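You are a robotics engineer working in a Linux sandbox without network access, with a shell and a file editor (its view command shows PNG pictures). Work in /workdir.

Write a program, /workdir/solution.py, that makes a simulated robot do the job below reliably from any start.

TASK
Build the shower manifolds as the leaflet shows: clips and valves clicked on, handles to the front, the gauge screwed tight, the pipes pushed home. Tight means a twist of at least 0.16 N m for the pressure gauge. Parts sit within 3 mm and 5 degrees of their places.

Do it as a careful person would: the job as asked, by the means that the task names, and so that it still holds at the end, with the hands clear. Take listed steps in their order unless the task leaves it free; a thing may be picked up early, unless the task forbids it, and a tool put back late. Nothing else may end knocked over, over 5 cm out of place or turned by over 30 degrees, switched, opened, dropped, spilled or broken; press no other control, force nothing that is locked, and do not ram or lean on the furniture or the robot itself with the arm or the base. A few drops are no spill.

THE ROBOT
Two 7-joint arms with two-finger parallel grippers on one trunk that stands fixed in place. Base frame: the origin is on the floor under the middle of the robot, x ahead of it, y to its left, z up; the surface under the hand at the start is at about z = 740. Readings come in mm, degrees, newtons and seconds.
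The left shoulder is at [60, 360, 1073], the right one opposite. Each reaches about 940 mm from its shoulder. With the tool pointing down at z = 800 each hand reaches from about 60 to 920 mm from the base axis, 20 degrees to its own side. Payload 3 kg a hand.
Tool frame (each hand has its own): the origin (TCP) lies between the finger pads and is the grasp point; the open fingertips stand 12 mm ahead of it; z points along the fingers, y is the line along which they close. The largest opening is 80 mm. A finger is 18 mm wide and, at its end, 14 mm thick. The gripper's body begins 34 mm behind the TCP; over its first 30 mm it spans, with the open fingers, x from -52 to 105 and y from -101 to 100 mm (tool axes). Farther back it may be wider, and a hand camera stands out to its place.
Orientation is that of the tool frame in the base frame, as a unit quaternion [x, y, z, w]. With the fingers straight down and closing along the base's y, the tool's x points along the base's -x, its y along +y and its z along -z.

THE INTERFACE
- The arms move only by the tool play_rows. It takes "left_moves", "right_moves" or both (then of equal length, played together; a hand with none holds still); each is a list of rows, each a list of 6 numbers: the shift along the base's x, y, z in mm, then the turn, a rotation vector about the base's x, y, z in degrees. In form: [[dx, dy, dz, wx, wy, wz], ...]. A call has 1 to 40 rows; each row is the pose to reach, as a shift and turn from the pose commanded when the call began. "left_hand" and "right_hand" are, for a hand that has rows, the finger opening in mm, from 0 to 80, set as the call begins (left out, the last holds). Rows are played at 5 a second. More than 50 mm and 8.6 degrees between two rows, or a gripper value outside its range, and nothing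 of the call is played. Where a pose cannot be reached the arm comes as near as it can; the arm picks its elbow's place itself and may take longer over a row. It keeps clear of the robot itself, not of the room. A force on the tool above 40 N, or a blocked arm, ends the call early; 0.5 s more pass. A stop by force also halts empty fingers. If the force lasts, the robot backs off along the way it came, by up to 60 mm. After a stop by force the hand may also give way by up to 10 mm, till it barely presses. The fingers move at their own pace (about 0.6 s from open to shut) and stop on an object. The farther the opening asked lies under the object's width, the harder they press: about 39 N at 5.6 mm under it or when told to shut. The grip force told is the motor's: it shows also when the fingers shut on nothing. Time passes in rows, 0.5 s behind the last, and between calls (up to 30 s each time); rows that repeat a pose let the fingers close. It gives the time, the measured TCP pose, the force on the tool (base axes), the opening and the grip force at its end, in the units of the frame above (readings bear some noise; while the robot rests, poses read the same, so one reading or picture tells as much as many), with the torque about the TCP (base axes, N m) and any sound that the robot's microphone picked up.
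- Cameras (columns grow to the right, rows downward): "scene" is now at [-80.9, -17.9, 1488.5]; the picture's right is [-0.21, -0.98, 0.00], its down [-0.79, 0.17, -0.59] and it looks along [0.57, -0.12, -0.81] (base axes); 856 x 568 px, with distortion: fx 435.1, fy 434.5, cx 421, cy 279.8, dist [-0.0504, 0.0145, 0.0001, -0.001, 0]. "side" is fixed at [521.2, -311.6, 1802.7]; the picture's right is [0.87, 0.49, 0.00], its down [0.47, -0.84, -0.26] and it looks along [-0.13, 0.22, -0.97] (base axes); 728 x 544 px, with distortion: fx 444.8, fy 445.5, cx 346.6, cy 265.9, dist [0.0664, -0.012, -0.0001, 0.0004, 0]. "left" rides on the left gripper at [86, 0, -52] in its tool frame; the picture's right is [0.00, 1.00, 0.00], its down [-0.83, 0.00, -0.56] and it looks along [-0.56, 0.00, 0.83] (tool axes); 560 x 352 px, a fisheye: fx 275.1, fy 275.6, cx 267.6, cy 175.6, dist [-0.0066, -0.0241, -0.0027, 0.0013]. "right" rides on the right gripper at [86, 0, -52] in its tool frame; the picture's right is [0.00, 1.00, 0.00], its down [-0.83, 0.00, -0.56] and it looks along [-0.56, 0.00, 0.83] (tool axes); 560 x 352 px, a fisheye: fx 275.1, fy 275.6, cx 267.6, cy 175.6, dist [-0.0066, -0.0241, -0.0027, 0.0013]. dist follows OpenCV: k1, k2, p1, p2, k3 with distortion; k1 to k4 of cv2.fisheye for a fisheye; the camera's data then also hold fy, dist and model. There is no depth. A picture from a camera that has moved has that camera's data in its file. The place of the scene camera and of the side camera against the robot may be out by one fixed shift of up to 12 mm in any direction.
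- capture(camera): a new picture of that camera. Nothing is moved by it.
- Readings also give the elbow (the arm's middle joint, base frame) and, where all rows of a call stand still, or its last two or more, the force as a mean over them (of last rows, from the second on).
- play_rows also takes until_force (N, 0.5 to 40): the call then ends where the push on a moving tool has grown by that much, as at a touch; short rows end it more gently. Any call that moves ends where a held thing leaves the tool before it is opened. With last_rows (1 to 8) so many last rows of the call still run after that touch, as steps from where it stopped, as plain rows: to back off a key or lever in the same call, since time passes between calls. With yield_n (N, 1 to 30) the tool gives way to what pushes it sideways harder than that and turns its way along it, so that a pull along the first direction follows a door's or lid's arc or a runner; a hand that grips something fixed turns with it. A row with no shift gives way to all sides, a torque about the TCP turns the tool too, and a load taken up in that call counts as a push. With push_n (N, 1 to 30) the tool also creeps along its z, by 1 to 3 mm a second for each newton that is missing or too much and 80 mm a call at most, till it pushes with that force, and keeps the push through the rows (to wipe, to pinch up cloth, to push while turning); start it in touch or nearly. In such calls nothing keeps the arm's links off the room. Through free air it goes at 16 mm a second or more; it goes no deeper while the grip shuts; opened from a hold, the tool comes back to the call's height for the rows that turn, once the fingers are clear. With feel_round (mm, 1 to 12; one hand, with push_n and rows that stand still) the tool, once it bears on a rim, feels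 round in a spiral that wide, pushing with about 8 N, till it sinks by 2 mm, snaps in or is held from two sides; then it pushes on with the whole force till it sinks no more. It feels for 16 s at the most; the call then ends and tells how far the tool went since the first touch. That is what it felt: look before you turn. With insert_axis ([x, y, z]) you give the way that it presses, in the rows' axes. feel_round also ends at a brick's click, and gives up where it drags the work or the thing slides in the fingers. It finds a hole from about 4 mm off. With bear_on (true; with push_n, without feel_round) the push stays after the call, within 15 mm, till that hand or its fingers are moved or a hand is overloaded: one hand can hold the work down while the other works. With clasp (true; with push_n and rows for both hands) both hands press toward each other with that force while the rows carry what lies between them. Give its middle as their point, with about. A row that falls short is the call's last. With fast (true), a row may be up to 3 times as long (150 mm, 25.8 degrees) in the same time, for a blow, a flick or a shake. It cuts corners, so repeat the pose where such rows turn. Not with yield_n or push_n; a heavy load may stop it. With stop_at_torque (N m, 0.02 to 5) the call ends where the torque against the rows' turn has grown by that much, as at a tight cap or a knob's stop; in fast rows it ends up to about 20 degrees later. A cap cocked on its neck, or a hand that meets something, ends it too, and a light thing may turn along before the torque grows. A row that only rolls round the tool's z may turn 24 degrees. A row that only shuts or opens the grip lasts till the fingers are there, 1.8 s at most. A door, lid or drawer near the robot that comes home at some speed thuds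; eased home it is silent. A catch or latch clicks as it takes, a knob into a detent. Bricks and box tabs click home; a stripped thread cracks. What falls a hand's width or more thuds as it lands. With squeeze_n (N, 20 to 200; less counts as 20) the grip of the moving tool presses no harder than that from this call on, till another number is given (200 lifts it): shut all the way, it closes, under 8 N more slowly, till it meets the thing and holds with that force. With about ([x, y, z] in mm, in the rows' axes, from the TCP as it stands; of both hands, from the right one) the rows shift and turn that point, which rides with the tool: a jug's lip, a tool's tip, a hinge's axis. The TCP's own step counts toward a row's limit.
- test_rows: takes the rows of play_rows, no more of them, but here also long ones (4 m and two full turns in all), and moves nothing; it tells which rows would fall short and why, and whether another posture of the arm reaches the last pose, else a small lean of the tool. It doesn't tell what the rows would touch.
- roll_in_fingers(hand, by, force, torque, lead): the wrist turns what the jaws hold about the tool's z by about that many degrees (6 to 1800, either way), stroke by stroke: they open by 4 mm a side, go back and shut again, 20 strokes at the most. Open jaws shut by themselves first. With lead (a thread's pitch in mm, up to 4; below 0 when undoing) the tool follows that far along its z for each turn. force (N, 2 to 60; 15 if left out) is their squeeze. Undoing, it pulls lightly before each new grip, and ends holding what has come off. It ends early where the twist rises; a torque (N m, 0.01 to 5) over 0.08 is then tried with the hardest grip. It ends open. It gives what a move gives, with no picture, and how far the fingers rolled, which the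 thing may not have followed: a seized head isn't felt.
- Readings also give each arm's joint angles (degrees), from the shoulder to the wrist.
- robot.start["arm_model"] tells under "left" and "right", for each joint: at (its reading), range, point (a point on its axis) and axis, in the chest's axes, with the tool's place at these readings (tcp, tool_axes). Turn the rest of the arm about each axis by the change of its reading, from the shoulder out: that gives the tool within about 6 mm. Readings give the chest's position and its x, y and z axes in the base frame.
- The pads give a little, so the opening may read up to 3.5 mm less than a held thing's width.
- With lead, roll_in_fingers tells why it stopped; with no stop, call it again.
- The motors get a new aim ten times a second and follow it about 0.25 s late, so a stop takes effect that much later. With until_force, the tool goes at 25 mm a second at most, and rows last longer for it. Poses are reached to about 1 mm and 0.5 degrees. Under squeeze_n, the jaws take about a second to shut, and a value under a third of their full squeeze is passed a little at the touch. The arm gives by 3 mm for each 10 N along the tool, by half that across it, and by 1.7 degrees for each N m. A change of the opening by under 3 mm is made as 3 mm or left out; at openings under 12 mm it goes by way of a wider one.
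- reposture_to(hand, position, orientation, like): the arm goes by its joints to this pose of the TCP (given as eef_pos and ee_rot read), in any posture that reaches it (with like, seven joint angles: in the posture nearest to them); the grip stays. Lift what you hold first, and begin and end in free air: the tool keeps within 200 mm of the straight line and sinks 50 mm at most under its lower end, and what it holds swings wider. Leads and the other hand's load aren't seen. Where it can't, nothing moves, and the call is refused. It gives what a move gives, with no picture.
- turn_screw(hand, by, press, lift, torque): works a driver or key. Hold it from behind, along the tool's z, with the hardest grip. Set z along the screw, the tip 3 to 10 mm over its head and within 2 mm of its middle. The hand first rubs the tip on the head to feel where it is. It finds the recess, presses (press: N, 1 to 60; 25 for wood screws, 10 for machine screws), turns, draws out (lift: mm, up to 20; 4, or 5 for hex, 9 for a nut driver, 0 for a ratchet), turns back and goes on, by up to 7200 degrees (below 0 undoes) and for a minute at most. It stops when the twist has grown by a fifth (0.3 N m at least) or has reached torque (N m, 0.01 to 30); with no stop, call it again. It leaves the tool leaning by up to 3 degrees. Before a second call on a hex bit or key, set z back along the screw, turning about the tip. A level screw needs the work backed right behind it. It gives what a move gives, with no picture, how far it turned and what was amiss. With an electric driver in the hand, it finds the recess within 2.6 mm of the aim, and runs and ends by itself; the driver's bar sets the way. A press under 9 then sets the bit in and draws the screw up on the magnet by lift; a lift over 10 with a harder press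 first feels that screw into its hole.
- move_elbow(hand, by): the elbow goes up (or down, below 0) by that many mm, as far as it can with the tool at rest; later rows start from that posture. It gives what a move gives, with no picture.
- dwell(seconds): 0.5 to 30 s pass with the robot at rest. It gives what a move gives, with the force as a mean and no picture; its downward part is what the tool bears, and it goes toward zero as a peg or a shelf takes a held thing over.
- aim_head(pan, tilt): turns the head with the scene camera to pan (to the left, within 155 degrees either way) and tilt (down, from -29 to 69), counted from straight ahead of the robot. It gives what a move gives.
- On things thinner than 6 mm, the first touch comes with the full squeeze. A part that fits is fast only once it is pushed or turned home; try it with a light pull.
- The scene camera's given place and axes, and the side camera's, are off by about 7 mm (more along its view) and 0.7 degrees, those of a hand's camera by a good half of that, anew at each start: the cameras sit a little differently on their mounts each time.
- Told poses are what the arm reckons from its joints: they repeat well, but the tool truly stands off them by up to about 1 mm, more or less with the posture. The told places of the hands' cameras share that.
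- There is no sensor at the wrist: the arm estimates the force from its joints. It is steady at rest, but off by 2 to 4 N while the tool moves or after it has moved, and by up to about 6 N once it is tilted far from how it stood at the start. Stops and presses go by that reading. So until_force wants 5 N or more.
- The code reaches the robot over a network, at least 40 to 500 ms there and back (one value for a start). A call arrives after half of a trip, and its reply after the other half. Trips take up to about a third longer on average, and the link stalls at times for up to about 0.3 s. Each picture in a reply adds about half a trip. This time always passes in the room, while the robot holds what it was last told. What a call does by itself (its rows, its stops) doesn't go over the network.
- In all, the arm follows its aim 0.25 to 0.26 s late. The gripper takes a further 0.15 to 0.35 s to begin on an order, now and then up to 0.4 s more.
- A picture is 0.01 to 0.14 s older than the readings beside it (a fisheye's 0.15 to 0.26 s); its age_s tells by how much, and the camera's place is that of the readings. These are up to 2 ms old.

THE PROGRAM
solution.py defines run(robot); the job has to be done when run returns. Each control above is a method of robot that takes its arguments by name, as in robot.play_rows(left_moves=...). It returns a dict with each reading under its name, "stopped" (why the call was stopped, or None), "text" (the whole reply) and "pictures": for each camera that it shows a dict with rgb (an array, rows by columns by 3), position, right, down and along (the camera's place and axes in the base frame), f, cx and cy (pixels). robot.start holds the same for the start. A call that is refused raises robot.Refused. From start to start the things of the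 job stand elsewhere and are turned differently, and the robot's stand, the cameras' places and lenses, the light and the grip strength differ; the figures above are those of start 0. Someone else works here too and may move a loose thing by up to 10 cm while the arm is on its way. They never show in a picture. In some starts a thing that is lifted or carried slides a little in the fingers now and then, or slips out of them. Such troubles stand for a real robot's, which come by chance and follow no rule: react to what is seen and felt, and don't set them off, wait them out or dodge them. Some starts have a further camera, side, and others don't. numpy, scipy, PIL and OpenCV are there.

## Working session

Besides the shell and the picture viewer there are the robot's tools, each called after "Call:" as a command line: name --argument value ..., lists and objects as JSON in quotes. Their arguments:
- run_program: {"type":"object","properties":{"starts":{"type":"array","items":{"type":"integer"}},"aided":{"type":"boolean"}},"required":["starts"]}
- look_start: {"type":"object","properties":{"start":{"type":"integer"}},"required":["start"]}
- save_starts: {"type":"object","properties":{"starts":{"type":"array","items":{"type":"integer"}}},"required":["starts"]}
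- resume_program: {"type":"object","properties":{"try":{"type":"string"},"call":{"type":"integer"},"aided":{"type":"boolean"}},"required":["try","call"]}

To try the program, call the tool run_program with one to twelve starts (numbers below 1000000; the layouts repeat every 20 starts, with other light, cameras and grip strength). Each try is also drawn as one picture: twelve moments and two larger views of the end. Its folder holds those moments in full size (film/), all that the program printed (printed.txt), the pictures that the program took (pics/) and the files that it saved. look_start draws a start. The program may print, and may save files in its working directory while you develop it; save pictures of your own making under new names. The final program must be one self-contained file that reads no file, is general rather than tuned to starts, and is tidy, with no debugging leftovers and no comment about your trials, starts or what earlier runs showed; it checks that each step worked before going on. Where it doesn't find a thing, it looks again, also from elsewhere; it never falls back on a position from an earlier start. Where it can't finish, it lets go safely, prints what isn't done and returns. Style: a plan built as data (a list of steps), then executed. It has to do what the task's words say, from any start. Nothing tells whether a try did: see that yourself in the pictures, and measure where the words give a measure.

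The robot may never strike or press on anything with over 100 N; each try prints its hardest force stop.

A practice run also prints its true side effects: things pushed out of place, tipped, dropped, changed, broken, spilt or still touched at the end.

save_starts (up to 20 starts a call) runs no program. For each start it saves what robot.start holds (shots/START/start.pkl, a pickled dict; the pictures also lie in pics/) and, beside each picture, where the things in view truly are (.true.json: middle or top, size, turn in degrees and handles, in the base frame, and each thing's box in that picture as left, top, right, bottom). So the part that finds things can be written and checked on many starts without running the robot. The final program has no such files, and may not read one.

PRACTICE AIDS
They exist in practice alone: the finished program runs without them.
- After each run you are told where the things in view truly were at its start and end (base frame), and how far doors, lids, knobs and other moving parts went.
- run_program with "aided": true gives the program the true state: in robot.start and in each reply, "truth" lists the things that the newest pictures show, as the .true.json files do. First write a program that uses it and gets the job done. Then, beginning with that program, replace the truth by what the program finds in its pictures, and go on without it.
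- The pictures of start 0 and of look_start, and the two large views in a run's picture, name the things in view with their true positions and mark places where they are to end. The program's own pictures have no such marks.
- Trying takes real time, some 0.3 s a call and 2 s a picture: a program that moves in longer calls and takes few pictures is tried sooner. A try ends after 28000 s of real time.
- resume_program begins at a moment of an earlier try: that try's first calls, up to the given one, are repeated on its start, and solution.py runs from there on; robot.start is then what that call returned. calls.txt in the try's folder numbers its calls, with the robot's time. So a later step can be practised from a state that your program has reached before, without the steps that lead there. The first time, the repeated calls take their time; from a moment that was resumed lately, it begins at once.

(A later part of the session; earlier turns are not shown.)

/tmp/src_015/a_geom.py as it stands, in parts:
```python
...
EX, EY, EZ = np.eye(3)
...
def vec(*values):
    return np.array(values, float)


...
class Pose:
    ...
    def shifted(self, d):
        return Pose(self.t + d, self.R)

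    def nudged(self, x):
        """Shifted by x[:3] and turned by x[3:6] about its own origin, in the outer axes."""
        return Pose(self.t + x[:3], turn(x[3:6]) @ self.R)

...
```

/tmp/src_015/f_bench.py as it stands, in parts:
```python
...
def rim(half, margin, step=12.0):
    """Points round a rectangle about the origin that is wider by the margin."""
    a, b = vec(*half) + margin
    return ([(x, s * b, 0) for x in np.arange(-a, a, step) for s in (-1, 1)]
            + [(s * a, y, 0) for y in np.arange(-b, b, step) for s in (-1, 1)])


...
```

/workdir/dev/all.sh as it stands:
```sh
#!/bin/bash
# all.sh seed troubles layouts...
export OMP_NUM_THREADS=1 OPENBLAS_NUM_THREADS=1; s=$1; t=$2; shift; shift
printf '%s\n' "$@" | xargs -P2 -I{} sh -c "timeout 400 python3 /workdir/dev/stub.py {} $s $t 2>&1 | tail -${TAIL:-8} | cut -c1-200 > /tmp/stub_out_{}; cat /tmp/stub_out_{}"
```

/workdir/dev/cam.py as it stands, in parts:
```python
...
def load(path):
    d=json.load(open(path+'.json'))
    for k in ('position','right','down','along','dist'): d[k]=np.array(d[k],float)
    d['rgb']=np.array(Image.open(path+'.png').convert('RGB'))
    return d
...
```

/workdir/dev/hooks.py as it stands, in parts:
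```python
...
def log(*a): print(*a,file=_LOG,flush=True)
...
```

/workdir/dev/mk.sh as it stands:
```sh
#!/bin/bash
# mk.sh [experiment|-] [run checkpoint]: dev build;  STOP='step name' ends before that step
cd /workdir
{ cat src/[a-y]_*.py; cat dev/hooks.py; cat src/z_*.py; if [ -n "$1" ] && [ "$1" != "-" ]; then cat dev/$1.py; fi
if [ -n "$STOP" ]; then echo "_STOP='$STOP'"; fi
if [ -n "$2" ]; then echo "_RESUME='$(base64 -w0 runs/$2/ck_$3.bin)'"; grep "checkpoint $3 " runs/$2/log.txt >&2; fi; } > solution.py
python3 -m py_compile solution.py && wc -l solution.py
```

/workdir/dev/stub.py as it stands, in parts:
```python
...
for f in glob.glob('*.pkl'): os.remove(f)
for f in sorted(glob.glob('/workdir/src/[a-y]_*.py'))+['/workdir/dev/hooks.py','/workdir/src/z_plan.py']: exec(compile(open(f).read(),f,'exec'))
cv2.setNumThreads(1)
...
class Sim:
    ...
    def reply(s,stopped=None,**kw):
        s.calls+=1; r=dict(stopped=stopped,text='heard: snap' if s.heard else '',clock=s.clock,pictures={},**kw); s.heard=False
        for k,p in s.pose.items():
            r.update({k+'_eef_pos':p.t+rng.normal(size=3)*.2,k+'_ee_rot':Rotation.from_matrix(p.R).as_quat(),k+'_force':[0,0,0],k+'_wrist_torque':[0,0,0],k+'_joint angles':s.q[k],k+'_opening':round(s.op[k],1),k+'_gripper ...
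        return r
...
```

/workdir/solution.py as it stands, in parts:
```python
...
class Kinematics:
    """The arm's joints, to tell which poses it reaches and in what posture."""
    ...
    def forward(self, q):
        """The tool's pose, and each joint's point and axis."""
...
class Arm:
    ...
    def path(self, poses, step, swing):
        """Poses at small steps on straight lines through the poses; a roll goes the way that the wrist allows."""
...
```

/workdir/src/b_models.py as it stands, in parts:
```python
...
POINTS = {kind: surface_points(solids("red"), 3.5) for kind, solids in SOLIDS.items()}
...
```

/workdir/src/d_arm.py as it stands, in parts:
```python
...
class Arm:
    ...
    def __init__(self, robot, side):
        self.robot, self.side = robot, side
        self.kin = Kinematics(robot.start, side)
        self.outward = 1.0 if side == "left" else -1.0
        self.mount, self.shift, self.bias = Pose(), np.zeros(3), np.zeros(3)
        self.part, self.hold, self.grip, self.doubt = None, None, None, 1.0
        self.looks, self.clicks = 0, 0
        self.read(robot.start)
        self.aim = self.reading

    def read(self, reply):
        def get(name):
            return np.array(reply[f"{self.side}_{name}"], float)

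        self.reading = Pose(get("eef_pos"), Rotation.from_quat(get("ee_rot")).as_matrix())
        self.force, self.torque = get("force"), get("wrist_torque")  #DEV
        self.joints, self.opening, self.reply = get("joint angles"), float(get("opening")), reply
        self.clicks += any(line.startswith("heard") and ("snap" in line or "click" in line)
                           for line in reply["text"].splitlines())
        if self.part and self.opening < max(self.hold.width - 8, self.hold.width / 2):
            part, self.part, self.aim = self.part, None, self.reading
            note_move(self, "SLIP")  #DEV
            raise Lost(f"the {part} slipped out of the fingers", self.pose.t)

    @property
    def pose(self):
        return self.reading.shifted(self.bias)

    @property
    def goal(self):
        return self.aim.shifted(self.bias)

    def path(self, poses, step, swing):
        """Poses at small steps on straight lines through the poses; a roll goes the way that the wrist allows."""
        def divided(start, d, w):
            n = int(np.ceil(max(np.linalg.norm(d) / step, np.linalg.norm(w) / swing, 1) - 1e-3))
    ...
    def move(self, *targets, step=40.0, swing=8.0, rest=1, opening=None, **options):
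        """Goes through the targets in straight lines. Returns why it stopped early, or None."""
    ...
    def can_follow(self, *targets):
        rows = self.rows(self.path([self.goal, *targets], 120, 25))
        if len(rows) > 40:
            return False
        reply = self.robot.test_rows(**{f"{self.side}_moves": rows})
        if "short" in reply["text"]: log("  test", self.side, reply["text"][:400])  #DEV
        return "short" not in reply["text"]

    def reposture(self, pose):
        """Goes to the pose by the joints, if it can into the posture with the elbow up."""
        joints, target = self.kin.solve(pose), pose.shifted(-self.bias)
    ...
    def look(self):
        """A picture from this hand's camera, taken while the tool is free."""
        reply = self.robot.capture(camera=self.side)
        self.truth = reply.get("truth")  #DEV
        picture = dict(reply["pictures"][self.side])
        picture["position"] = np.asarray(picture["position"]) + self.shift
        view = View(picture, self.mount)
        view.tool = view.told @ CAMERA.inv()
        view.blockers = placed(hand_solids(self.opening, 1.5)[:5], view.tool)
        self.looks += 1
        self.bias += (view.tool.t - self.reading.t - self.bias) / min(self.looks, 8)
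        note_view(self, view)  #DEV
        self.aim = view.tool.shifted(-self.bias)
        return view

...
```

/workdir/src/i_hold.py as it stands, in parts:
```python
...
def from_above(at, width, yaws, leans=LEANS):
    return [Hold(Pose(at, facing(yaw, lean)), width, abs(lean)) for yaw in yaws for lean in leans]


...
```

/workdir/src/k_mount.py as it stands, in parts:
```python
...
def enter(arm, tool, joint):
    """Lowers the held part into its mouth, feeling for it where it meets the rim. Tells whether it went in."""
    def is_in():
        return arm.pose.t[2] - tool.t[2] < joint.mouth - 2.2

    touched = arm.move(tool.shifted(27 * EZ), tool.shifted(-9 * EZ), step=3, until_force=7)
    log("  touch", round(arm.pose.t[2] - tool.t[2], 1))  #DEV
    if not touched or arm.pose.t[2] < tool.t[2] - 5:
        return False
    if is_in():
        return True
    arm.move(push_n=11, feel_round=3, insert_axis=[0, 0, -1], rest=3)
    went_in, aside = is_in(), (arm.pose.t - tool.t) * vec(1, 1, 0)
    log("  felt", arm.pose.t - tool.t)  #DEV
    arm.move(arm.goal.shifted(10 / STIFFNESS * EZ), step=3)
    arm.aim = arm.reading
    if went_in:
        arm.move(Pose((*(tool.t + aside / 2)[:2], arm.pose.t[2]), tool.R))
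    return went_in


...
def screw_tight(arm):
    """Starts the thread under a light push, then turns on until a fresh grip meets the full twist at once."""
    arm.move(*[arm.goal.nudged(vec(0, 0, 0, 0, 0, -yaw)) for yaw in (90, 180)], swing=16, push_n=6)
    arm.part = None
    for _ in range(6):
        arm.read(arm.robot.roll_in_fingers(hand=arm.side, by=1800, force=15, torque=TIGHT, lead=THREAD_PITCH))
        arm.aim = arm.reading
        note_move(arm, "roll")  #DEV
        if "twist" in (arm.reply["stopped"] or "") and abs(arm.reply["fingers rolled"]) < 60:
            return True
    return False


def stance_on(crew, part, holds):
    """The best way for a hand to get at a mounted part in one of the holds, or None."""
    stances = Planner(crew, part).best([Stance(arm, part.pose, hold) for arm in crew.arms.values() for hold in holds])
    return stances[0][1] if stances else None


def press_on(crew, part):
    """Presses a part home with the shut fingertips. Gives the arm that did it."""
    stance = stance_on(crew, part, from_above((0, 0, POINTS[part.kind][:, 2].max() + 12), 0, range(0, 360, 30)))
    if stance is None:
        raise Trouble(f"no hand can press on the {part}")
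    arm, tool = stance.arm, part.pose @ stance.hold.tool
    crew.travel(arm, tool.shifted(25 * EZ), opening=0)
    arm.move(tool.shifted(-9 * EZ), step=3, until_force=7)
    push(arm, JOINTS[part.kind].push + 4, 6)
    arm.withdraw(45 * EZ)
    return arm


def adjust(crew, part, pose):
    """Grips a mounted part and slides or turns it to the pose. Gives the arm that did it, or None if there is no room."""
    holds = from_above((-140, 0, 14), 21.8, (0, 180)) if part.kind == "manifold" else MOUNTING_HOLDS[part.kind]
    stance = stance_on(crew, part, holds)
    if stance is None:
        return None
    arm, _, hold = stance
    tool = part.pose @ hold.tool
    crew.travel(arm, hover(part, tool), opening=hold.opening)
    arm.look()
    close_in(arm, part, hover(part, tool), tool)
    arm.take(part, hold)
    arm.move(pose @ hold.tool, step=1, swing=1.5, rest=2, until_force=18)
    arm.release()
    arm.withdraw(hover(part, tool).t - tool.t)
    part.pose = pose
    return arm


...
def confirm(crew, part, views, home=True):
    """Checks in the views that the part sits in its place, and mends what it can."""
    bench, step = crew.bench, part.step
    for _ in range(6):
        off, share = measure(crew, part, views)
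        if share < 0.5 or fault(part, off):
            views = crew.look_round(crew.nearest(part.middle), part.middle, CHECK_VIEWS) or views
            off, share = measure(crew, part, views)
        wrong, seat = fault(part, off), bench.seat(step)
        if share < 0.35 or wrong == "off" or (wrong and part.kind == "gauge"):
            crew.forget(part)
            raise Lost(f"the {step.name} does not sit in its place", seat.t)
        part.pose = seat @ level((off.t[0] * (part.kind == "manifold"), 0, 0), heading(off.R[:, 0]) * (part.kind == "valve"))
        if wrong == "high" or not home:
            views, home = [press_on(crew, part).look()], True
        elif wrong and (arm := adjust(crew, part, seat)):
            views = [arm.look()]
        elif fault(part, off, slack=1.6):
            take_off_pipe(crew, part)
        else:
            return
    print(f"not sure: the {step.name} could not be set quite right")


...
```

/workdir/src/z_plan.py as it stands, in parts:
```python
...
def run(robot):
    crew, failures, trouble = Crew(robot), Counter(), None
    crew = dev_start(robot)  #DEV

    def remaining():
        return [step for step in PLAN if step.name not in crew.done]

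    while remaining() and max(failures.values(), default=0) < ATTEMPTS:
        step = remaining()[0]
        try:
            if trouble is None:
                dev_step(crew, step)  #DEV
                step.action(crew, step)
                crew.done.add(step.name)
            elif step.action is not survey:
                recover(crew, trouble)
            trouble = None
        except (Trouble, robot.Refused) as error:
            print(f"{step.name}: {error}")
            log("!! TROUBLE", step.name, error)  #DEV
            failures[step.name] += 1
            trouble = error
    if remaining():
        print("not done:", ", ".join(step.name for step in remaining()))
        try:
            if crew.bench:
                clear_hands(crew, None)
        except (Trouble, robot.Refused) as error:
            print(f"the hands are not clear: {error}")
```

Call:
resume_program --try "022_start109" --call 174 --aided true

```text
start 109: the program ran to its end; ended at 421 s after 18 calls; force stops 0; side effects: none; picture: runs/023_start109/film.png
truly, at the start (base frame, mm): hot manifold middle [468.0, 378.0, 785.0], turned 2.0 degrees; red pipe tail middle [604.0, -294.0, 797.0], turned -94.0 degrees; red pipe tail middle [598.0, -368.0, 797.0], turned -94.0 degrees; cold manifold middle [471.0, 297.0, 785.0], turned 2.0 degrees; blue pipe tail middle [529.0, -288.0, 797.0], turned -94.0 degrees; blue pipe tail middle [524.0, -363.0, 797.0], turned -94.0 degrees; blue pipe tail middle [518.0, -437.0, 797.0], turned -94.0 degrees; red push-fit valve middle [447.0, -281.0, 784.0], turned -94.0 degrees; red push-fit valve middle [441.0, -356.0, 784.0], turned -94.0 degrees; blue push-fit valve middle [367.0, -275.0, 784.0], turned -94.0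 degrees; blue push-fit valve middle [386.0, -318.0, 763.0], turned 43.0 degrees; blue push-fit valve middle [356.0, -425.0, 784.0], turned -94.0 degrees; saddle clip middle [359.0, 216.0, 767.0], turned -88.0 degrees; saddle clip middle [439.0, 219.0, 767.0], turned -88.0 degrees; saddle clip middle [519.0, 222.0, 767.0], turned -88.0 degrees; saddle clip middle [599.0, 224.0, 767.0], turned -88.0 degrees
truly, at the end (base frame, mm): hot manifold middle [555.0, 10.0, 784.0], turned -90.0 degrees; red pipe tail middle [604.0, -294.0, 797.0], turned -94.0 degrees; red pipe tail middle [598.0, -368.0, 797.0], turned -94.0 degrees; cold manifold middle [445.0, 10.0, 784.0], turned -90.0 degrees; blue pipe tail middle [529.0, -288.0, 797.0], turned -94.0 degrees; blue pipe tail middle [524.0, -363.0, 797.0], turned -94.0 degrees; blue pipe tail middle [518.0, -437.0, 797.0], turned -94.0 degrees; red push-fit valve middle [447.0, -281.0, 784.0], turned -94.0 degrees; red push-fit valve middle [441.0, -356.0, 784.0], turned -94.0 degrees; blue push-fit valve middle [367.0, -275.0, 784.0], turned -94.0 degrees; blue push-fit valve middle [386.0, -318.0, 763.0], turned 43.0 degrees; blue push-fit valve middle [356.0, -425.0, 784.0], turned -94.0 degrees; saddle clip middle [555.0, -102.0, 777.0], turned -91.0 degrees; saddle clip middle [445.0, 82.0, 777.0], turned -90.0 degrees; saddle clip middle [555.0, 82.0, 777.0], turned -90.0 degrees; saddle clip middle [445.0, -102.0, 777.0], turned -90.0 degrees
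```

```bash
cd /workdir; cat > dev/mv.sh <<'EOF'
#!/bin/bash
# mv.sh run from to : moves, short
sed -n "/${2:-.}/,/${3:-NEVERMATCH}/p" /workdir/runs/$1/log.txt | grep -v "picture\|  base\|  loose" | sed -E "s/ q \[[^]]*\]//; s/ err \[[^]]*\]//; s/ T \[[^]]*\]//; s/ +/ /g; s/\[ /[/g; s/ \]/]/g; s/stopped in row [0-9]+ \((left|right) hand\): //; s/'stopped: [^']*'//; s/the twist at the wrist rose to the torque asked for/TWIST/g; s/fingers rolled/r/; s/(left|right) hand out of reach[^']*/OOR/" | cut -c1-${W:-170}
EOF
chmod +x dev/mv.sh; dev/mv.sh 023_start109 touch; echo; dev/mv.sh 022_start111 "## blue valve 1" "## blue valve 2" | head -24
```

```text
 touch 6.6
 [346.5] R at [554.1 -68.6 829.9] ypr [-0.4 -0.3 -110.] F [-0.9 -0.3 -0.1] op 73.7 g 0.0 roll ['r: 1040.0', 'strokes: 7']
 [405.2] R at [553.8 -67.6 828.4] ypr [-0.6 0.1 140.8] F [-0.4 0.1 -0.4] op 73.7 g 0.1 roll TWIST ['r: 379.0', 'strokes: 6', ]
 [418.3] R at [554.1 -67.9 828.6] ypr [-0.4 0.3 133.2] F [-0.2 -0.6 0.6] op 73.7 g 0.1 roll TWIST ['r: 1.0', 'strokes: 2', ]
 [419.5] R at [554.1 -67.9 828.6] ypr [-0.4 0.3 133.2] F [-0.2 -0.5 0.7] op 62.8 g 0.1 {'right_hand': 63.0} 
 [421.0] R at [554.4 -67.9 873.6] ypr [-0.4 0.3 133.2] F [-1.4 -0.5 -0.8] op 62.8 g 0.0 
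 sits gauge 0.8 [-0.2 -0.4 -0.5] [-0.4 0.1 -0.]
## red valve 1

## blue valve 1
 way mount blue valve 14 right right [372.8 -477.9 783.9] [444.1 -6.9 788.5] None
 [534.1] L at [469.3 409.6 990.1] ypr [0. -0.2 -0.1] F [-0.4 0.6 -1.1] op 0.0 g 0.0 ['stops so far: 1, the hardest at 40 N']
 [537.1] R at [372.7 -477.9 842.2] ypr [0. 0.2 29.1] F [0.6 0.8 0.2] op 38.2 g 0.2 {'right_hand': 38.4} ['stops so far: 1, the hardest at 40 N']
 pick blue valve 0.99 [-0.3 -0.3 0.2] [-0. -0.1 0.5] hold [0. 0. 58.] [46.6 -173.9 -0.] 0
 [540.4] R at [372.3 -478.4 810.2] ypr [-0.2 -0.2 29.5] F [0.2 0.8 0.2] op 38.2 g 0.0 {'until_force': 9} ['stops so far: 1, the hardest at 40 N']
 [541.9] R at [372.4 -478.3 810.] ypr [-0.7 0. 29.5] F [0.1 0.7 -1.7] op 24.8 g 41.2 {'right_hand': 0.0} ['stops so far: 1, the hardest at 40 N']
 [543.6] R at [372.7 -478.4 842.] ypr [-0.3 -0.3 29.5] F [1.4 1.7 -1.7] op 24.8 g 41.2 ['stops so far: 1, the hardest at 40 N']
 [545.6] R at [376. -454.9 894.2] ypr [0. 0.9 30.1] F [-0.8 0.5 -0.9] op 0.0 g 30.1 SLIP the held thing left the tool; the commanded pose is now the measured one ['stops 
!! TROUBLE blue valve 1 the blue valve slipped out of the fingers
 [548.5] R at [339.8 -454.2 970.2] ypr [-0.3 11.9 0.] F [0.8 -0.2 0.3] op 79.8 g 0.1 {'right_hand': 80.0} ['stops so far: 1, the hardest at 40 N']
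 [552.0] R at [375.2 -456.8 973.2] ypr [-8.5 21. 44.1] F [0. -0.4 -0.4] op 79.8 g 0.0 {'right_hand': 80.0} ['stops so far: 1, the hardest at 40 N']
 [555.4] R at [376.2 -493.8 959.8] ypr [-7.9 8. 90.] F [1.3 1.1 0.9] op 79.8 g 0.1 {'right_hand': 80.0} ['stops so far: 1, the hardest at 40 N']
 [561.4] R at [511.6 -387.2 943.6] ypr [6.3 24.3 -29.7] F [0.6 0.3 -0.8] op 79.8 g 0.0 {'right_hand': 80.0} ['stops so far: 1, the hardest at 40 N']
 [565.2] R at [467.2 -398.9 939.5] ypr [-2. 7.9 30.1] F [-0.6 1.6 1.] op 79.8 g 0.1 {'right_hand': 80.0} ['stops so far: 1, the hardest at 40 N']
 [569.1] R at [499.3 -364.7 934.3] ypr [-19.5 19.2 88.4] F [1.9 0.3 -0.5] op 79.8 g 0.0 {'right_hand': 80.0} ['stops so far: 1, the hardest at 40 N']
 [575.2] R at [511.6 -67. 943.4] ypr [6.8 25. -29.6] F [1.7 1.7 0.8] op 79.8 g 0.0 {'right_hand': 80.0} ['stops so far: 1, the hardest at 40 N']
 [579.1] R at [467.2 -78.8 940.3] ypr [-2. 7.4 29.9] F [0.2 0.7 -0.3] op 79.8 g 0.0 {'right_hand': 80.0} ['stops so far: 1, the hardest at 40 N']
 [582.9] R at [498.9 -44.6 933.2] ypr [-19.6 19.5 88.2] F [2. 0.1 -1.1] op 79.8 g 0.0 {'right_hand': 80.0} ['stops so far: 1, the hardest at 40 N']
 [589.5] R at [341.3 -386.8 943.5] ypr [6.4 24.5 -29.4] F [0.8 -1. -0.8] op 79.8 g 0.1 {'right_hand': 80.0} ['stops so far: 1, the hardest at 40 N']
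 [593.4] R at [328.8 -381.1 943.8] ypr [-5.4 19.5 29.8] F [1. 1.1 0.8] op 79.8 g 0.1 {'right_hand': 80.0} ['stops so far: 1, the hardest at 40 N']
 [597.5] R at [329. -331. 926.6] ypr [-26.3 32.4 87.7] F [2.4 1.2 -1.6] op 79.8 g 0.1 {'right_hand': 80.0} ['stops so far: 1, the hardest at 40 N']
 [603.7] R at [650.9 -357.9 998.3] ypr [3.4 12.7 -30.2] F [-0.8 -0.2 0.] op 79.8 g 0.1 {'right_hand': 80.0} ['stops so far: 1, the hardest at 40 N']
 [607.7] R at [657.5 -399.2 940.] ypr [-2.1 8. 29.9] F [1.6 0.9 -0.5] op 79.8 g 0.0 {'right_hand': 80.0} ['stops so far: 1, the hardest at 40 N']
```

```bash
cd /workdir && sed -i "s/'stops so far[^']*'//; s/^\(sed -n.*sed -E \"\)/\1s\/'stops so far[^']*'\/\/; /" dev/mv.sh; dev/mv.sh 022_start111 "## red valve 1" "## blue valve 1" | grep -A7 "touch" | cut -c1-160; for r in 106 114; do echo "-- $r"; grep -n "40 N" runs/022_start$r/log.txt | grep -v "^[^{]*{[^}]*} *\['stops so far\|^[^{]*\['stops so far" | sed -E 's/ q \[[^]]*\]//; s/ err \[[^]]*\]//; s/ T \[[^]]*\]//; s/ +/ /g' | cut -c1-200|head -3; done
```

```text
 touch 13.8
 [475.1] R at [555.7 -6. 848.3] ypr [0.3 -0.3 15.2] F [2.8 1.2 -6.2] op 25.5 g 41.2 {'until_force': 26} FORCE ['heard: snap']
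 pushed 1.5 1
 [477.4] R at [555.7 -5.8 847.9] ypr [0.2 -0.5 15.1] F [1. 0.3 0.5] op 38.5 g 0.1 {'right_hand': 38.4} 
 [479.1] R at [554.2 -6.5 895.4] ypr [0.1 -0.1 15.1] F [0.8 1. -0.1] op 38.5 g 0.1 
 sits red valve 1 0.93 [-0.9 -0.2 2.4] [0.1 0.9 0.8]
## red valve 2
 way mount red valve 56 right right [453.8 -403.9 783.9] [554.1 -61.1 788.3] None
--
 touch 12.6
 [501.5] R at [556. -59.5 851.7] ypr [0.1 -0.1 41.9] F [-0.6 1. 1.8] op 25.3 g 41.3 {'until_force': 26} FORCE 
 pushed 5.3 0
 [502.9] R at [555.1 -60.3 850.4] ypr [-0.2 0.1 41.9] F [-0.2 0.6 0.5] op 38.4 g 0.0 {'right_hand': 38.4} 
 [504.6] R at [553.9 -61.6 894.9] ypr [-0.2 0.1 41.9] F [0.8 0.9 0.4] op 38.4 g 0.0 
 sits red valve 2 0.97 [-0.4 0.1 5.8] [-0.5 0.1 0.8]
 [508.4] R at [548.2 -60.8 936.3] ypr [-0.2 10.4 -0.1] F [1.6 1.4 0.1] op 79.6 g 0.0 {'right_hand': 80.0} 
 [512.2] R at [551.5 -67.6 936.2] ypr [-5.9 8.7 69.8] F [0.1 -0.2 -0.5] op 79.6 g 0.1 {'right_hand': 80.0} 
-- 106
325: [492.5] R at [ 605.2 -108. 864.7] ypr [ 0. 0. 29.7] F [ 0. -1. 1.8] op 10.0 g 0.1 {'until_force': 30} stopped in row 9 (right hand): the force on the tool passed its limit at 40 N (the readings a
346: [512.2] R at [ 604.7 -163.4 858.1] ypr [ -0.4 0.1 -42.3] F [ 0.4 -2.2 -4. ] op 25.4 g 43.5 {'until_force': 7} stopped in row 9 (right hand): FORCE ['stops so far: 1, the hardest at 40 N']
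348: [515.8] R at [ 606. -163.1 846.9] ypr [ -0.6 0. -42.3] F [ 0.9 -1.5 1.9] op 25.4 g 43.2 {'until_force': 26} stopped in row 14 (right hand): FORCE ['heard: snap', 'stops so far: 1, the hardest at 
-- 114
320: [485.4] R at [ 555.3 -160.4 846.5] ypr [ 0.2 0. -39.6] F [-0.2 0.6 4.5] op 25.5 g 37.1 {'until_force': 26} stopped in row 13 (right hand): the force on the tool passed its limit at 40 N (the read
343: [509.2] R at [ 444.7 -103.3 860.1] ypr [ 0.5 0.1 14.6] F [-0.5 0.4 3.3] op 25.5 g 36.4 {'until_force': 7} stopped in row 9 (right hand): FORCE ['stops so far: 1, the hardest at 40 N']
345: [512.9] R at [ 446.2 -102.5 846.7] ypr [ 0.3 -0.5 14.6] F [0.3 0.9 2.7] op 25.5 g 36.7 {'until_force': 26} stopped in row 14 (right hand): FORCE ['heard: snap', 'stops so far: 1, the hardest at 4
```

```bash
cd /workdir && cat > dev/tvalve.py <<'EOF'
import sys,pickle,glob,numpy as np,re
for r in sys.argv[1:]:
    steps={}; cur=None
    for l in open(f'/workdir/runs/{r}/log.txt'):
        if l.startswith('## '): cur=l[3:].strip()
        m=re.search(r'picture (p\d+) off',l)
        if m: steps[m.group(1)]=cur
    hist={}
    for f in sorted(glob.glob(f'/workdir/runs/{r}/p*.pkl')):
        p=pickle.load(open(f,'rb')); n=f[-8:-4]
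        for t in p['truth'] or []:
            if 'valve' in t['name'] and 820<t['centre'][2]<828 and abs(t['yaw']+90)<15:
                k=next((q for q in hist if np.hypot(q[0]-t['centre'][0],q[1]-t['centre'][1])<15),tuple(t['centre'][:2]))
                h=hist.setdefault(k,[])
                if not h or h[-1][1]!=t['yaw']: h.append((steps[n],t['yaw']))
    print(r,' | '.join(', '.join(f"{s.replace('valve','v').replace('pipe','p').replace(' ','')}:{y+90:.0f}" for s,y in h) for h in hist.values()))
EOF
python3 dev/tvalve.py $(cd runs; ls -d 022_* 017_*); grep -E "^## (red|blue) pipe|felt|touch|sits (red|blue) valve" runs/022_start100/log.txt | sed -n '/red pipe 1/,$p' | tr -s ' ' | tr '\n' ';' | cut -c1-1200
```

```text
017_start23 redv1:0 | redv2:0 | bluev1:1 | bluev2:0 | bluev3:1
017_start25 redv1:0, redv1:1, redp1:-1, redp1:-2, redp1:-4 | redv2:1 | bluev1:0 | bluev2:-1, bluep2:-2 | bluev3:1
017_start28 redv1:0 | redv2:0 | bluev1:0 | bluev2:1 | bluev3:1, bluep3:-2
017_start47 redv1:-1 | redv2:0, redp2:-3 | bluev1:0 | bluev2:0 | bluev3:1
022_start100 redv1:0 | redv2:-1, redp2:-4 | bluev1:1 | bluev2:0, bluep2:-3 | bluev3:1
022_start101 redv1:0 | redv2:-1 | bluev1:0 | bluev2:0 | bluev3:0
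022_start102 redv1:-1 | redv2:-1 | bluev1:-1 | bluev2:-1 | bluev3:-1
022_start104 redv1:0 | redv2:-1 | bluev1:0, bluep1:1 | bluev2:1 | bluev3:1, bluep3:-1
022_start106 redv1:-1 | redv2:-1 | bluev1:0 | bluev2:-1 | bluev3:0
022_start109 redv1:0 | redv2:1 | bluev1:0 | bluev2:0, bluep2:1 | bluev3:0, bluep3:-1
022_start111 redv1:0 | redv2:1 | bluev1:-1 | bluev2:0
022_start112 redv1:0, redp1:-2 | redv2:-1 | bluev1:-1 | bluev2:0 | bluev3:0
022_start113 redv1:-1 | redv2:1 | bluev1:-1 | bluev2:1 | bluev3:1
022_start114 redv1:0 | redv2:-1 | bluev1:0 | bluev2:0 | bluev3:1
## red pipe 1; touch 0.7;## red pipe 2; touch 20.8; [655.6] R at [ 508. -112. 908.7] ypr [ 0.5 -0.7 29.1] err [ 1.2 -1.9 -21. ] F [1.9 4.1 5.9] T [0.39, 0.16, 0.09] op 15.1 g 38.0 q [ 9 8 20 135 -4 36 3] {'push_n': 11, 'feel_round': 3, 'insert_axis': [0, 0, -1]} ['the right tool went since the first touch: [1.0, -2.1, -0.7]']; felt [ 1.8 -1.8 -0.2];## blue pipe 1; touch 21.0; [685.3] R at [397.3 -53. 909.6] ypr [-0.3 0.6 30.4] err [ 0.2 0.9 -20.7] F [ 1.3 -0.5 1.3] T [0.03, 0.18, 0.17] op 15.1 g 38.0 q [ 13 0 29 145 0 35 12] {'push_n': 11, 'feel_round': 3, 'insert_axis': [0, 0, -1]} stopped in row 4 (right hand): it sank and bears again, or is held from two sides; the commanded pose is now the measured one ['the right tool went since the first touch: [-0.1, 0.5, -20.6]']; felt [0.7 1.3 0.3];## blue pipe 2; touch 20.6; [725.7] R at [ 397.8 -111.4 908.9] ypr [ 0.7 -0.5 29.8] err [ 1.5 -1.8 -20.6] F [0.4 4. 6.4] T [0.25, 0.07, -0.05] op 15.1 g 38.4 q [ 13 -6 24 153 6 32 2] {'push_n': 11, 'feel_round': 3, 'insert_axis': [0, 0, -1]} ['the right tool went since the first touch: [1.2, -2.1, -0.7]']; felt [ 1.4 -1.9 0. ];## blue pipe 3; touch 0.3; sits red valve 1 0.95 [ 0.1 0.3 -0.9] [ 0.
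```

```bash
cd /workdir && python3 - <<'EOF'
import re,glob
for f in sorted(glob.glob('/workdir/runs/017_*/log.txt')+glob.glob('/workdir/runs/022_*/log.txt')):
    L=open(f).read().split('\n'); cur=''
    for i,l in enumerate(L):
        if l.startswith('## '): cur=l[3:]
        if 'feel_round' in l:
            t=L[i-1].strip(); Ft=re.search(r' F (\[[^]]*\])',L[i-2]).group(1)
            w=re.search(r'first touch: (\[[^]]*\])',l); why=re.search(r'hand\): ([^;]*)',l)
            print(f[14:26],cur,t,re.sub(' +',' ',Ft),w and w.group(1),(why.group(1)[:14] if why else '-'),re.sub(' +',' ',L[i+1]))
EOF
```

```text
017_start23/ red pipe 1 touch 21.6 [-1.8 -1.5 -1. ] [-0.1, -0.3, -20.7] it sank and be  felt [0.5 0. 0.7]
017_start23/ red pipe 2 touch 21.1 [-1.5 0.2 -0.8] [-0.9, 0.0, -20.6] it sank and be  felt [ 0.8 -0. 0.4]
017_start23/ blue pipe 1 touch 21.1 [-1.9 -0.7 0.3] [-0.1, 0.8, -20.3] it sank and be  felt [1. 0.5 0.5]
017_start23/ blue pipe 3 touch 20.9 [0.1 0.2 0.7] [0.1, 0.4, -20.3] it sank and be  felt [1.1 0.3 0.4]
017_start25/ red pipe 1 touch 24.2 [ 1.4 1.8 -0.3] [0.2, -2.7, -1.5] -  felt [ 0.6 -2.5 22.7]
017_start25/ red pipe 1 touch 23.9 [ 0.8 2.7 -1. ] [-0.1, -2.9, -1.3] -  felt [-0.2 -2.9 22.4]
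017_start25/ red pipe 1 touch 23.5 [0.2 1.4 0.7] [0.2, -2.7, -1.1] -  felt [ 0.8 -2.2 22.4]
017_start25/ blue pipe 2 touch 22.3 [0. 1.6 1.5] [0.6, -2.1, -1.2] -  felt [ 0.3 -1.9 0.6]
017_start28/ blue valve 1 touch 18.9 [-0.7 -1.2 1.7] [0.7, 0.4, -7.4] it sank and be  felt [0.5 0.1 6.3]
017_start28/ red pipe 1 touch 22.2 [0.3 0.2 2. ] [0.1, -0.4, -21.0] it sank and be  felt [ 0.3 -0.2 0.8]
017_start28/ blue pipe 1 touch 20.7 [-1. -0.6 2.1] [0.7, 0.6, -20.1] it sank and be  felt [0.4 0.7 0.4]
017_start28/ blue pipe 2 touch 20.6 [-0.9 -0.1 0.5] [-0.4, 1.0, -20.3] it sank and be  felt [-0.2 0.9 0.3]
017_start28/ blue pipe 3 touch 20.2 [-0.6 -0.4 1.8] [2.7, 0.5, -0.8] -  felt [ 2.8 1.2 -0.7]
017_start47/ red valve 1 touch 18.8 [-1.2 -0.3 -0.9] [-0.1, 0.3, -7.3] it sank and be  felt [0.5 0.5 7.1]
017_start47/ red valve 2 touch 17.9 [-1. 0.4 1.2] [-0.2, -0.6, -7.0] it sank and be  felt [-0.8 -0.4 6.4]
017_start47/ red pipe 1 touch 20.8 [-0.1 -1.2 0.2] [-0.5, -0.1, -20.2] it sank and be  felt [-0.4 -0.1 0.4]
017_start47/ red pipe 2 touch 20.9 [-1. -1.7 0.7] [0.7, -2.3, -0.7] -  felt [ 1.1 -1.9 -0. ]
017_start47/ blue pipe 3 touch 20.2 [-0.7 -1.3 0.2] [0.6, -0.2, -20.2] it sank and be  felt [1.2 0.5 0.4]
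022_start100 red valve 2 touch 18.2 [ 1.1 1. -0.9] [0.3, -0.4, -7.8] it sank and be  felt [ 0.3 -1. 5.9]
022_start100 red pipe 2 touch 20.8 [ 2.2 -0.6 0.8] [1.0, -2.1, -0.7] -  felt [ 1.8 -1.8 -0.2]
022_start100 blue pipe 1 touch 21.0 [ 0.5 0.4 -0.4] [-0.1, 0.5, -20.6] it sank and be  felt [0.7 1.3 0.3]
022_start100 blue pipe 2 touch 20.6 [0.7 0.1 0.2] [1.2, -2.1, -0.7] -  felt [ 1.4 -1.9 0. ]
022_start101 blue valve 2 touch 18.4 [-0.1 1.6 -1.2] [0.0, 0.8, -7.3] it sank and be  felt [-0.3 0.8 6.4]
022_start102 cold left clip touch 12.7 [-1.1 0.2 1. ] [0.3, -0.6, 0.2] it sank and be  felt [ 0.2 -1.3 1.7]
022_start102 blue valve 3 touch 19.7 [-0.4 -0.3 -0.7] [-0.4, 0.3, -7.5] it sank and be  felt [-0.6 0.3 6.7]
022_start102 red pipe 2 touch 21.2 [-1.2 -0.6 0.4] [0.3, -0.1, -20.1] it sank and be  felt [-0.1 -0.3 1. ]
022_start104 hot left clip touch 12.4 [-0.5 -1.1 1.5] [0.6, -0.8, 0.1] it sank and be  felt [ 0.5 -1.6 1. ]
022_start104 cold right clip touch 13.2 [-0.2 -0.2 -0.2] [0.0, -0.2, -10.3] it sank and be  felt [ 0.3 -1.1 2. ]
022_start104 red pipe 2 touch 21.0 [-0.8 1.4 1.5] [-0.5, 0.9, -20.3] it sank and be  felt [-0.2 0.9 0.5]
022_start104 blue pipe 2 touch 20.1 [-1. 2.7 0.1] [0.3, 0.8, -20.1] it sank and be  felt [0.4 0.6 0.1]
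022_start104 blue pipe 3 touch 20.4 [1.8 1. 1.6] [2.2, 1.2, -0.6] -  felt [ 2.3 1.3 -0.5]
022_start106 red pipe 1 touch 20.9 [ 0.7 -2.1 0.8] [0.2, 0.1, -20.4] it sank and be  felt [1. 0.2 0.5]
022_start109 hot left clip touch 11.7 [-0.4 -0.6 1.6] [-0.9, -0.2, -0.1] it sank and be  felt [-0.9 -0.6 0.8]
022_start109 blue pipe 3 touch 20.1 [-0.2 -0.2 -0.6] [0.3, -2.0, -0.9] -  felt [ 0.9 -1.6 -0.9]
022_start112 red valve 2 touch 18.0 [ 0.6 -0.2 0.6] [-0.6, 0.1, -7.2] it sank and be  felt [-0.9 -0.3 6. ]
022_start112 red pipe 1 touch 21.2 [-1. 0.4 1.2] [2.0, 0.9, -0.4] -  felt [2.3 0.8 0. ]
022_start112 red pipe 2 touch 21.4 [ 0.3 -0.4 1.5] [-0.2, 0.7, -20.6] it sank and be  felt [0.7 0.9 0.8]
022_start113 cold right clip touch 12.2 [-0.8 -0.9 0.2] [0.3, -0.7, 0.1] it sank and be  felt [-0.1 -1.2 1.2]
022_start114 blue valve 2 touch 18.0 [0.3 1.4 1.1] [0.3, 0.4, -7.2] it sank and be  felt [-0. -0.1 6.5]
```

```bash
cd /workdir && python3 - <<'EOF'
def sub(f,a,b):
    p='/workdir/src/'+f; s=open(p).read(); assert s.count(a)==1,(f,a,s.count(a)); open(p,'w').write(s.replace(a,b))
sub('d_arm.py','''        self.looks, self.clicks = 0, 0
''','''        self.looks, self.clicks, self.pops = 0, 0, 0
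''')
sub('d_arm.py','''        self.clicks += any(line.startswith("heard") and ("snap" in line or "click" in line)
                           for line in reply["text"].splitlines())
''','''        self.listen(reply)
''')
sub('d_arm.py','''    @property
    def pose(self):
        return self.reading.shifted(self.bias)
''','''    def listen(self, reply):
        sounds = " ".join(line for line in reply["text"].splitlines() if line.startswith("heard"))
        self.clicks += "snap" in sounds or "click" in sounds
        self.pops += "pop" in sounds

    @property
    def pose(self):
        return self.reading.shifted(self.bias)
''')
sub('d_arm.py','''        self.truth = reply.get("truth")  #DEV
''','''        self.listen(reply)
        self.truth = reply.get("truth")  #DEV
''')
sub('k_mount.py','''    """Starts the thread under a light push, then turns on until a fresh grip meets the full twist at once."""
    arm.move(*[arm.goal.nudged(vec(0, 0, 0, 0, 0, -yaw)) for yaw in (90, 180)], swing=16, push_n=6)
''','''    """Turns the held part down its thread until a fresh grip meets the full twist at once."""
''')
sub('k_mount.py','''        return False
    if is_in():
        return True
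''','''        return False
    if arm.part.kind == "pipe" and not is_in():
        arm.move(tool.shifted(-9 * EZ), step=2, until_force=joint.push + 2)
        log("  firmer", round(arm.pose.t[2] - tool.t[2], 1))  #DEV
    if is_in():
        return True
''')
sub('k_mount.py','''    """Lowers the held part into its mouth, feeling for it where it meets the rim. Tells whether it went in."""
''','''    """Lowers the held part into its mouth, feeling for it where it meets the rim. Tells whether it went in.

    A pipe is first given a firm push, for the chamfer to lead it in: feeling round may turn the valve under it.
    """
''')
sub('k_mount.py','slack=1.6','slack=1.45')
sub('k_mount.py','''def adjust(crew, part, pose):''','''def reclick(crew):
    """Where a clip was heard to pop, presses the clips again, the nearest first, until it has clicked."""
    clips = [part for part in crew.bench.mounted.values() if part.kind == "clip"]
    for arm in crew.arms.values():
        for clip in sorted(clips, key=lambda part: np.linalg.norm(part.middle - arm.pose.t)):
            if arm.pops > 0 and stance_on(crew, clip, pressing_holds(clip)):
                before = sum(each.clicks for each in crew.arms.values())
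                press_on(crew, clip)
                arm.pops -= sum(each.clicks for each in crew.arms.values()) - before
        if arm.pops > 0:
            print("not sure: something popped, and no clip has clicked again")
        arm.pops = 0


def adjust(crew, part, pose):''')
sub('k_mount.py','''def press_on(crew, part):
    """Presses a part home with the shut fingertips. Gives the arm that did it."""
    stance = stance_on(crew, part, from_above((0, 0, POINTS[part.kind][:, 2].max() + 12), 0, range(0, 360, 30)))
''','''def pressing_holds(part):
    return from_above((0, 0, POINTS[part.kind][:, 2].max() + 12), 0, range(0, 360, 30))


def press_on(crew, part):
    """Presses a part home with the shut fingertips. Gives the arm that did it."""
    stance = stance_on(crew, part, pressing_holds(part))
''')
sub('z_plan.py','''                step.action(crew, step)
''','''                step.action(crew, step)
                reclick(crew)
''')
EOF
for r in 022_start100 022_start109 022_start112 017_start47; do grep -E "SLIP|  found|  gone" runs/$r/log.txt | sed -n '/SLIP/,$p' | sed -E 's/ ypr.*SLIP.*/ SLIP/; s/ +/ /g' | cut -c1-90 | tr '\n' ';'; echo; done; grep -E "  found|  gone|TROUBLE" runs/022_start104/log.txt | grep pipe | tr -s ' '
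```

```text
 [468.3] R at [ 331.6 -487.9 894.7] SLIP; found blue valve [ 367.9 -584.9 759. ] [ 0.4 0.9 -0.3] 0.91;
 [86.0] L at [474.1 375.8 812.4] SLIP; found red manifold [490.4 375.1 771.6] [-0. -0. 1.] 0.81; [535.3] R at [ 380. -338.8 798.5] SLIP; found blue valve [ 397.3 -324.4 764.2] [0.3 0.9 0. ] 0.86;
 [88.2] L at [555. -43.8 800.3] SLIP; found red manifold [555.3 -60.8 770.6] [-0. 0. 1.] 0.85;

 found blue pipe [ 528.8 -247. 797.4] [0. 0. 1.] 0.99
 found red pipe [ 603.3 -254.8 797.5] [-0. 0. 1.] 0.98
 found red pipe [ 595.4 -329.3 797.9] [0. 0. 1.] 0.94
 found blue pipe [ 521.2 -321.7 797.5] [ 0. -0. 1.] 0.97
!! TROUBLE blue pipe 3 no part for the blue pipe 3 is in sight
 found blue pipe [ 513.6 -396.1 797.4] [ 0. -0. 1.] 0.88
```

View /workdir/runs/022_start111/film.png

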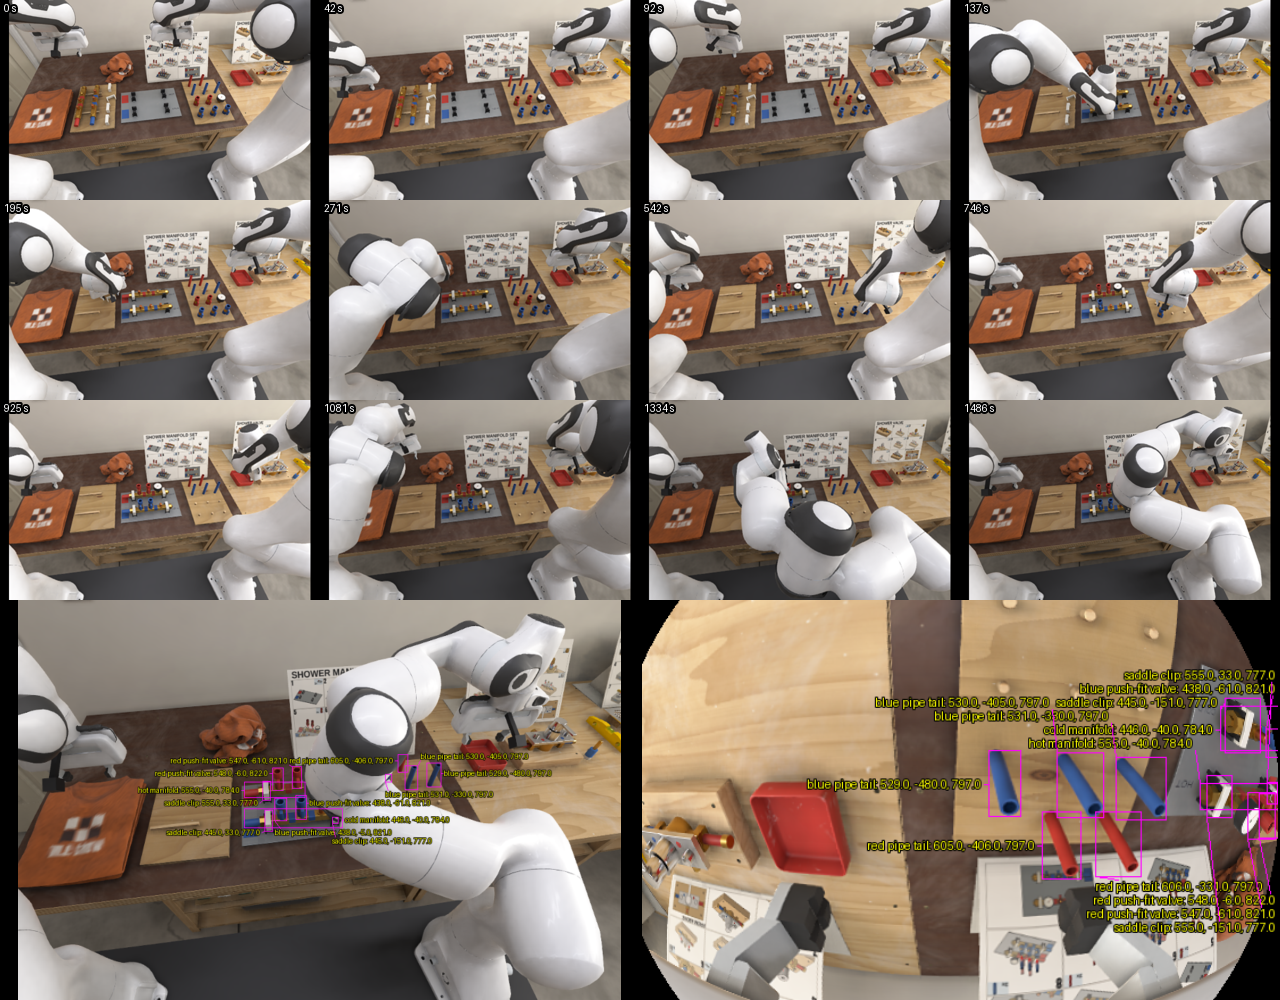

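```bash
cd /workdir && dev/final.sh >/dev/null && cp solution.py /tmp/sol_mod.py && cat > dev/telbow.py <<'EOF'
import sys,re,pickle,numpy as np
sys.path.insert(0,'/tmp'); import sol_mod as S
st=pickle.load(open('/workdir/shots/0/start.pkl','rb')); K={'L':S.Kinematics(st,'left'),'R':S.Kinematics(st,'right')}
for r in sys.argv[1:]:
    rows=[]; cur=''
    for l in open(f'/workdir/runs/{r}/log.txt'):
        if l.startswith('## '): cur=l[3:].strip()
        m=re.search(r'\[([\d.]+)\] ([LR]) at .* q \[([^]]*)\]',l)
        if m:
            q=np.array(m.group(3).split(),float); tool,P,_=K[m.group(2)].forward(q)
            rows.append((P[3][2],float(m.group(1)),m.group(2),cur,P[3].round(),P[5].round(),q))
    rows.sort(key=lambda x:x[0]); z=np.array([x[0] for x in rows]); x=rows[0]
    print(r,'n<1150:',(z<1150).sum(),'n<1050:',(z<1050).sum(),'lowest',x[1:4],x[4],x[5],x[6].astype(int))
EOF
python3 dev/telbow.py $(cd runs; ls -d 022_* 017_*)
```

```text
017_start23 n<1150: 0 n<1050: 0 lowest (207.8, 'L', 'cold right clip') [ 215.  115. 1223.] [ 359. -170.  995.] [ 56  48   6  90  -6  42 -25]
017_start25 n<1150: 4 n<1050: 0 lowest (746.3, 'R', 'red pipe 1') [ 208.  -73. 1125.] [ 483.  194. 1043.] [-107  -70  136   55   44   70    5]
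017_start28 n<1150: 0 n<1050: 0 lowest (308.2, 'R', 'gauge') [ 101.  -52. 1173.] [ 469.   -9. 1041.] [ 97  67 -72 110  73  66 120]
017_start47 n<1150: 12 n<1050: 0 lowest (745.1, 'R', 'blue valve 3') [ 290. -591. 1089.] [ 424. -249.  950.] [ 121  -82 -110  140  -73   15  -65]
022_start100 n<1150: 7 n<1050: 0 lowest (489.0, 'L', 'blue valve 1') [ 216.   74. 1099.] [ 322. -296. 1023.] [ 52  74  40  47 -42  69  53]
022_start101 n<1150: 0 n<1050: 0 lowest (45.9, 'L', 'survey') [ 266.  119. 1151.] [ 502. -195. 1143.] [ 46  62  14  42 -29 100 -33]
022_start102 n<1150: 12 n<1050: 0 lowest (442.2, 'R', 'red valve 1') [ 382. -368. 1126.] [ 576.  -33. 1059.] [ 164  -77 -103   91  -77   77   55]
022_start104 n<1150: 0 n<1050: 0 lowest (336.4, 'R', 'gauge') [ 101.  -51. 1172.] [ 466.   -6. 1034.] [-83 -67 109 110  73  65 100]
022_start106 n<1150: 1 n<1050: 0 lowest (51.5, 'L', 'survey') [ 267.  117. 1139.] [ 508. -194. 1138.] [ 46  64  14  39 -29 101 -34]
022_start109 n<1150: 0 n<1050: 0 lowest (281.4, 'R', 'gauge') [ 103.  -54. 1181.] [ 472.  -53. 1046.] [ 97  66 -74 116  74  66 120]
022_start111 n<1150: 3 n<1050: 0 lowest (1404.3, 'R', 'blue valve 3') [ 205.  -74. 1133.] [ 597.  -47. 1154.] [-102  -79   90   86   74   97  -38]
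022_start112 n<1150: 0 n<1050: 0 lowest (285.1, 'R', 'gauge') [ 113.  -62. 1195.] [ 473.  -94. 1040.] [ 95  63 -73 121  74  64 120]
022_start113 n<1150: 0 n<1050: 0 lowest (241.3, 'R', 'gauge') [ 107.  -58. 1188.] [ 471.  -53. 1041.] [ 96  64 -72 116  72  64 120]
022_start114 n<1150: 0 n<1050: 0 lowest (210.9, 'L', 'cold right clip') [ 274.  144. 1192.] [ 419. -165.  999.] [ 39  55  24  81 -26  49 -20]
```

```bash
cd /workdir && dev/mk.sh - && TAIL=3 dev/all.sh 0 0 3 7 && dev/mk.sh -
```

```text
2244 solution.py
layout 3 seed 0: bad [] sim 700 calls 295 real 49 aside 1 meet 2 felt 0 repost 0
blue valve 3: the right arm stopped on its way (short)
layout 7 seed 0: bad [] sim 782 calls 329 real 54 aside 1 meet 5 felt 0 repost 1
2244 solution.py
```

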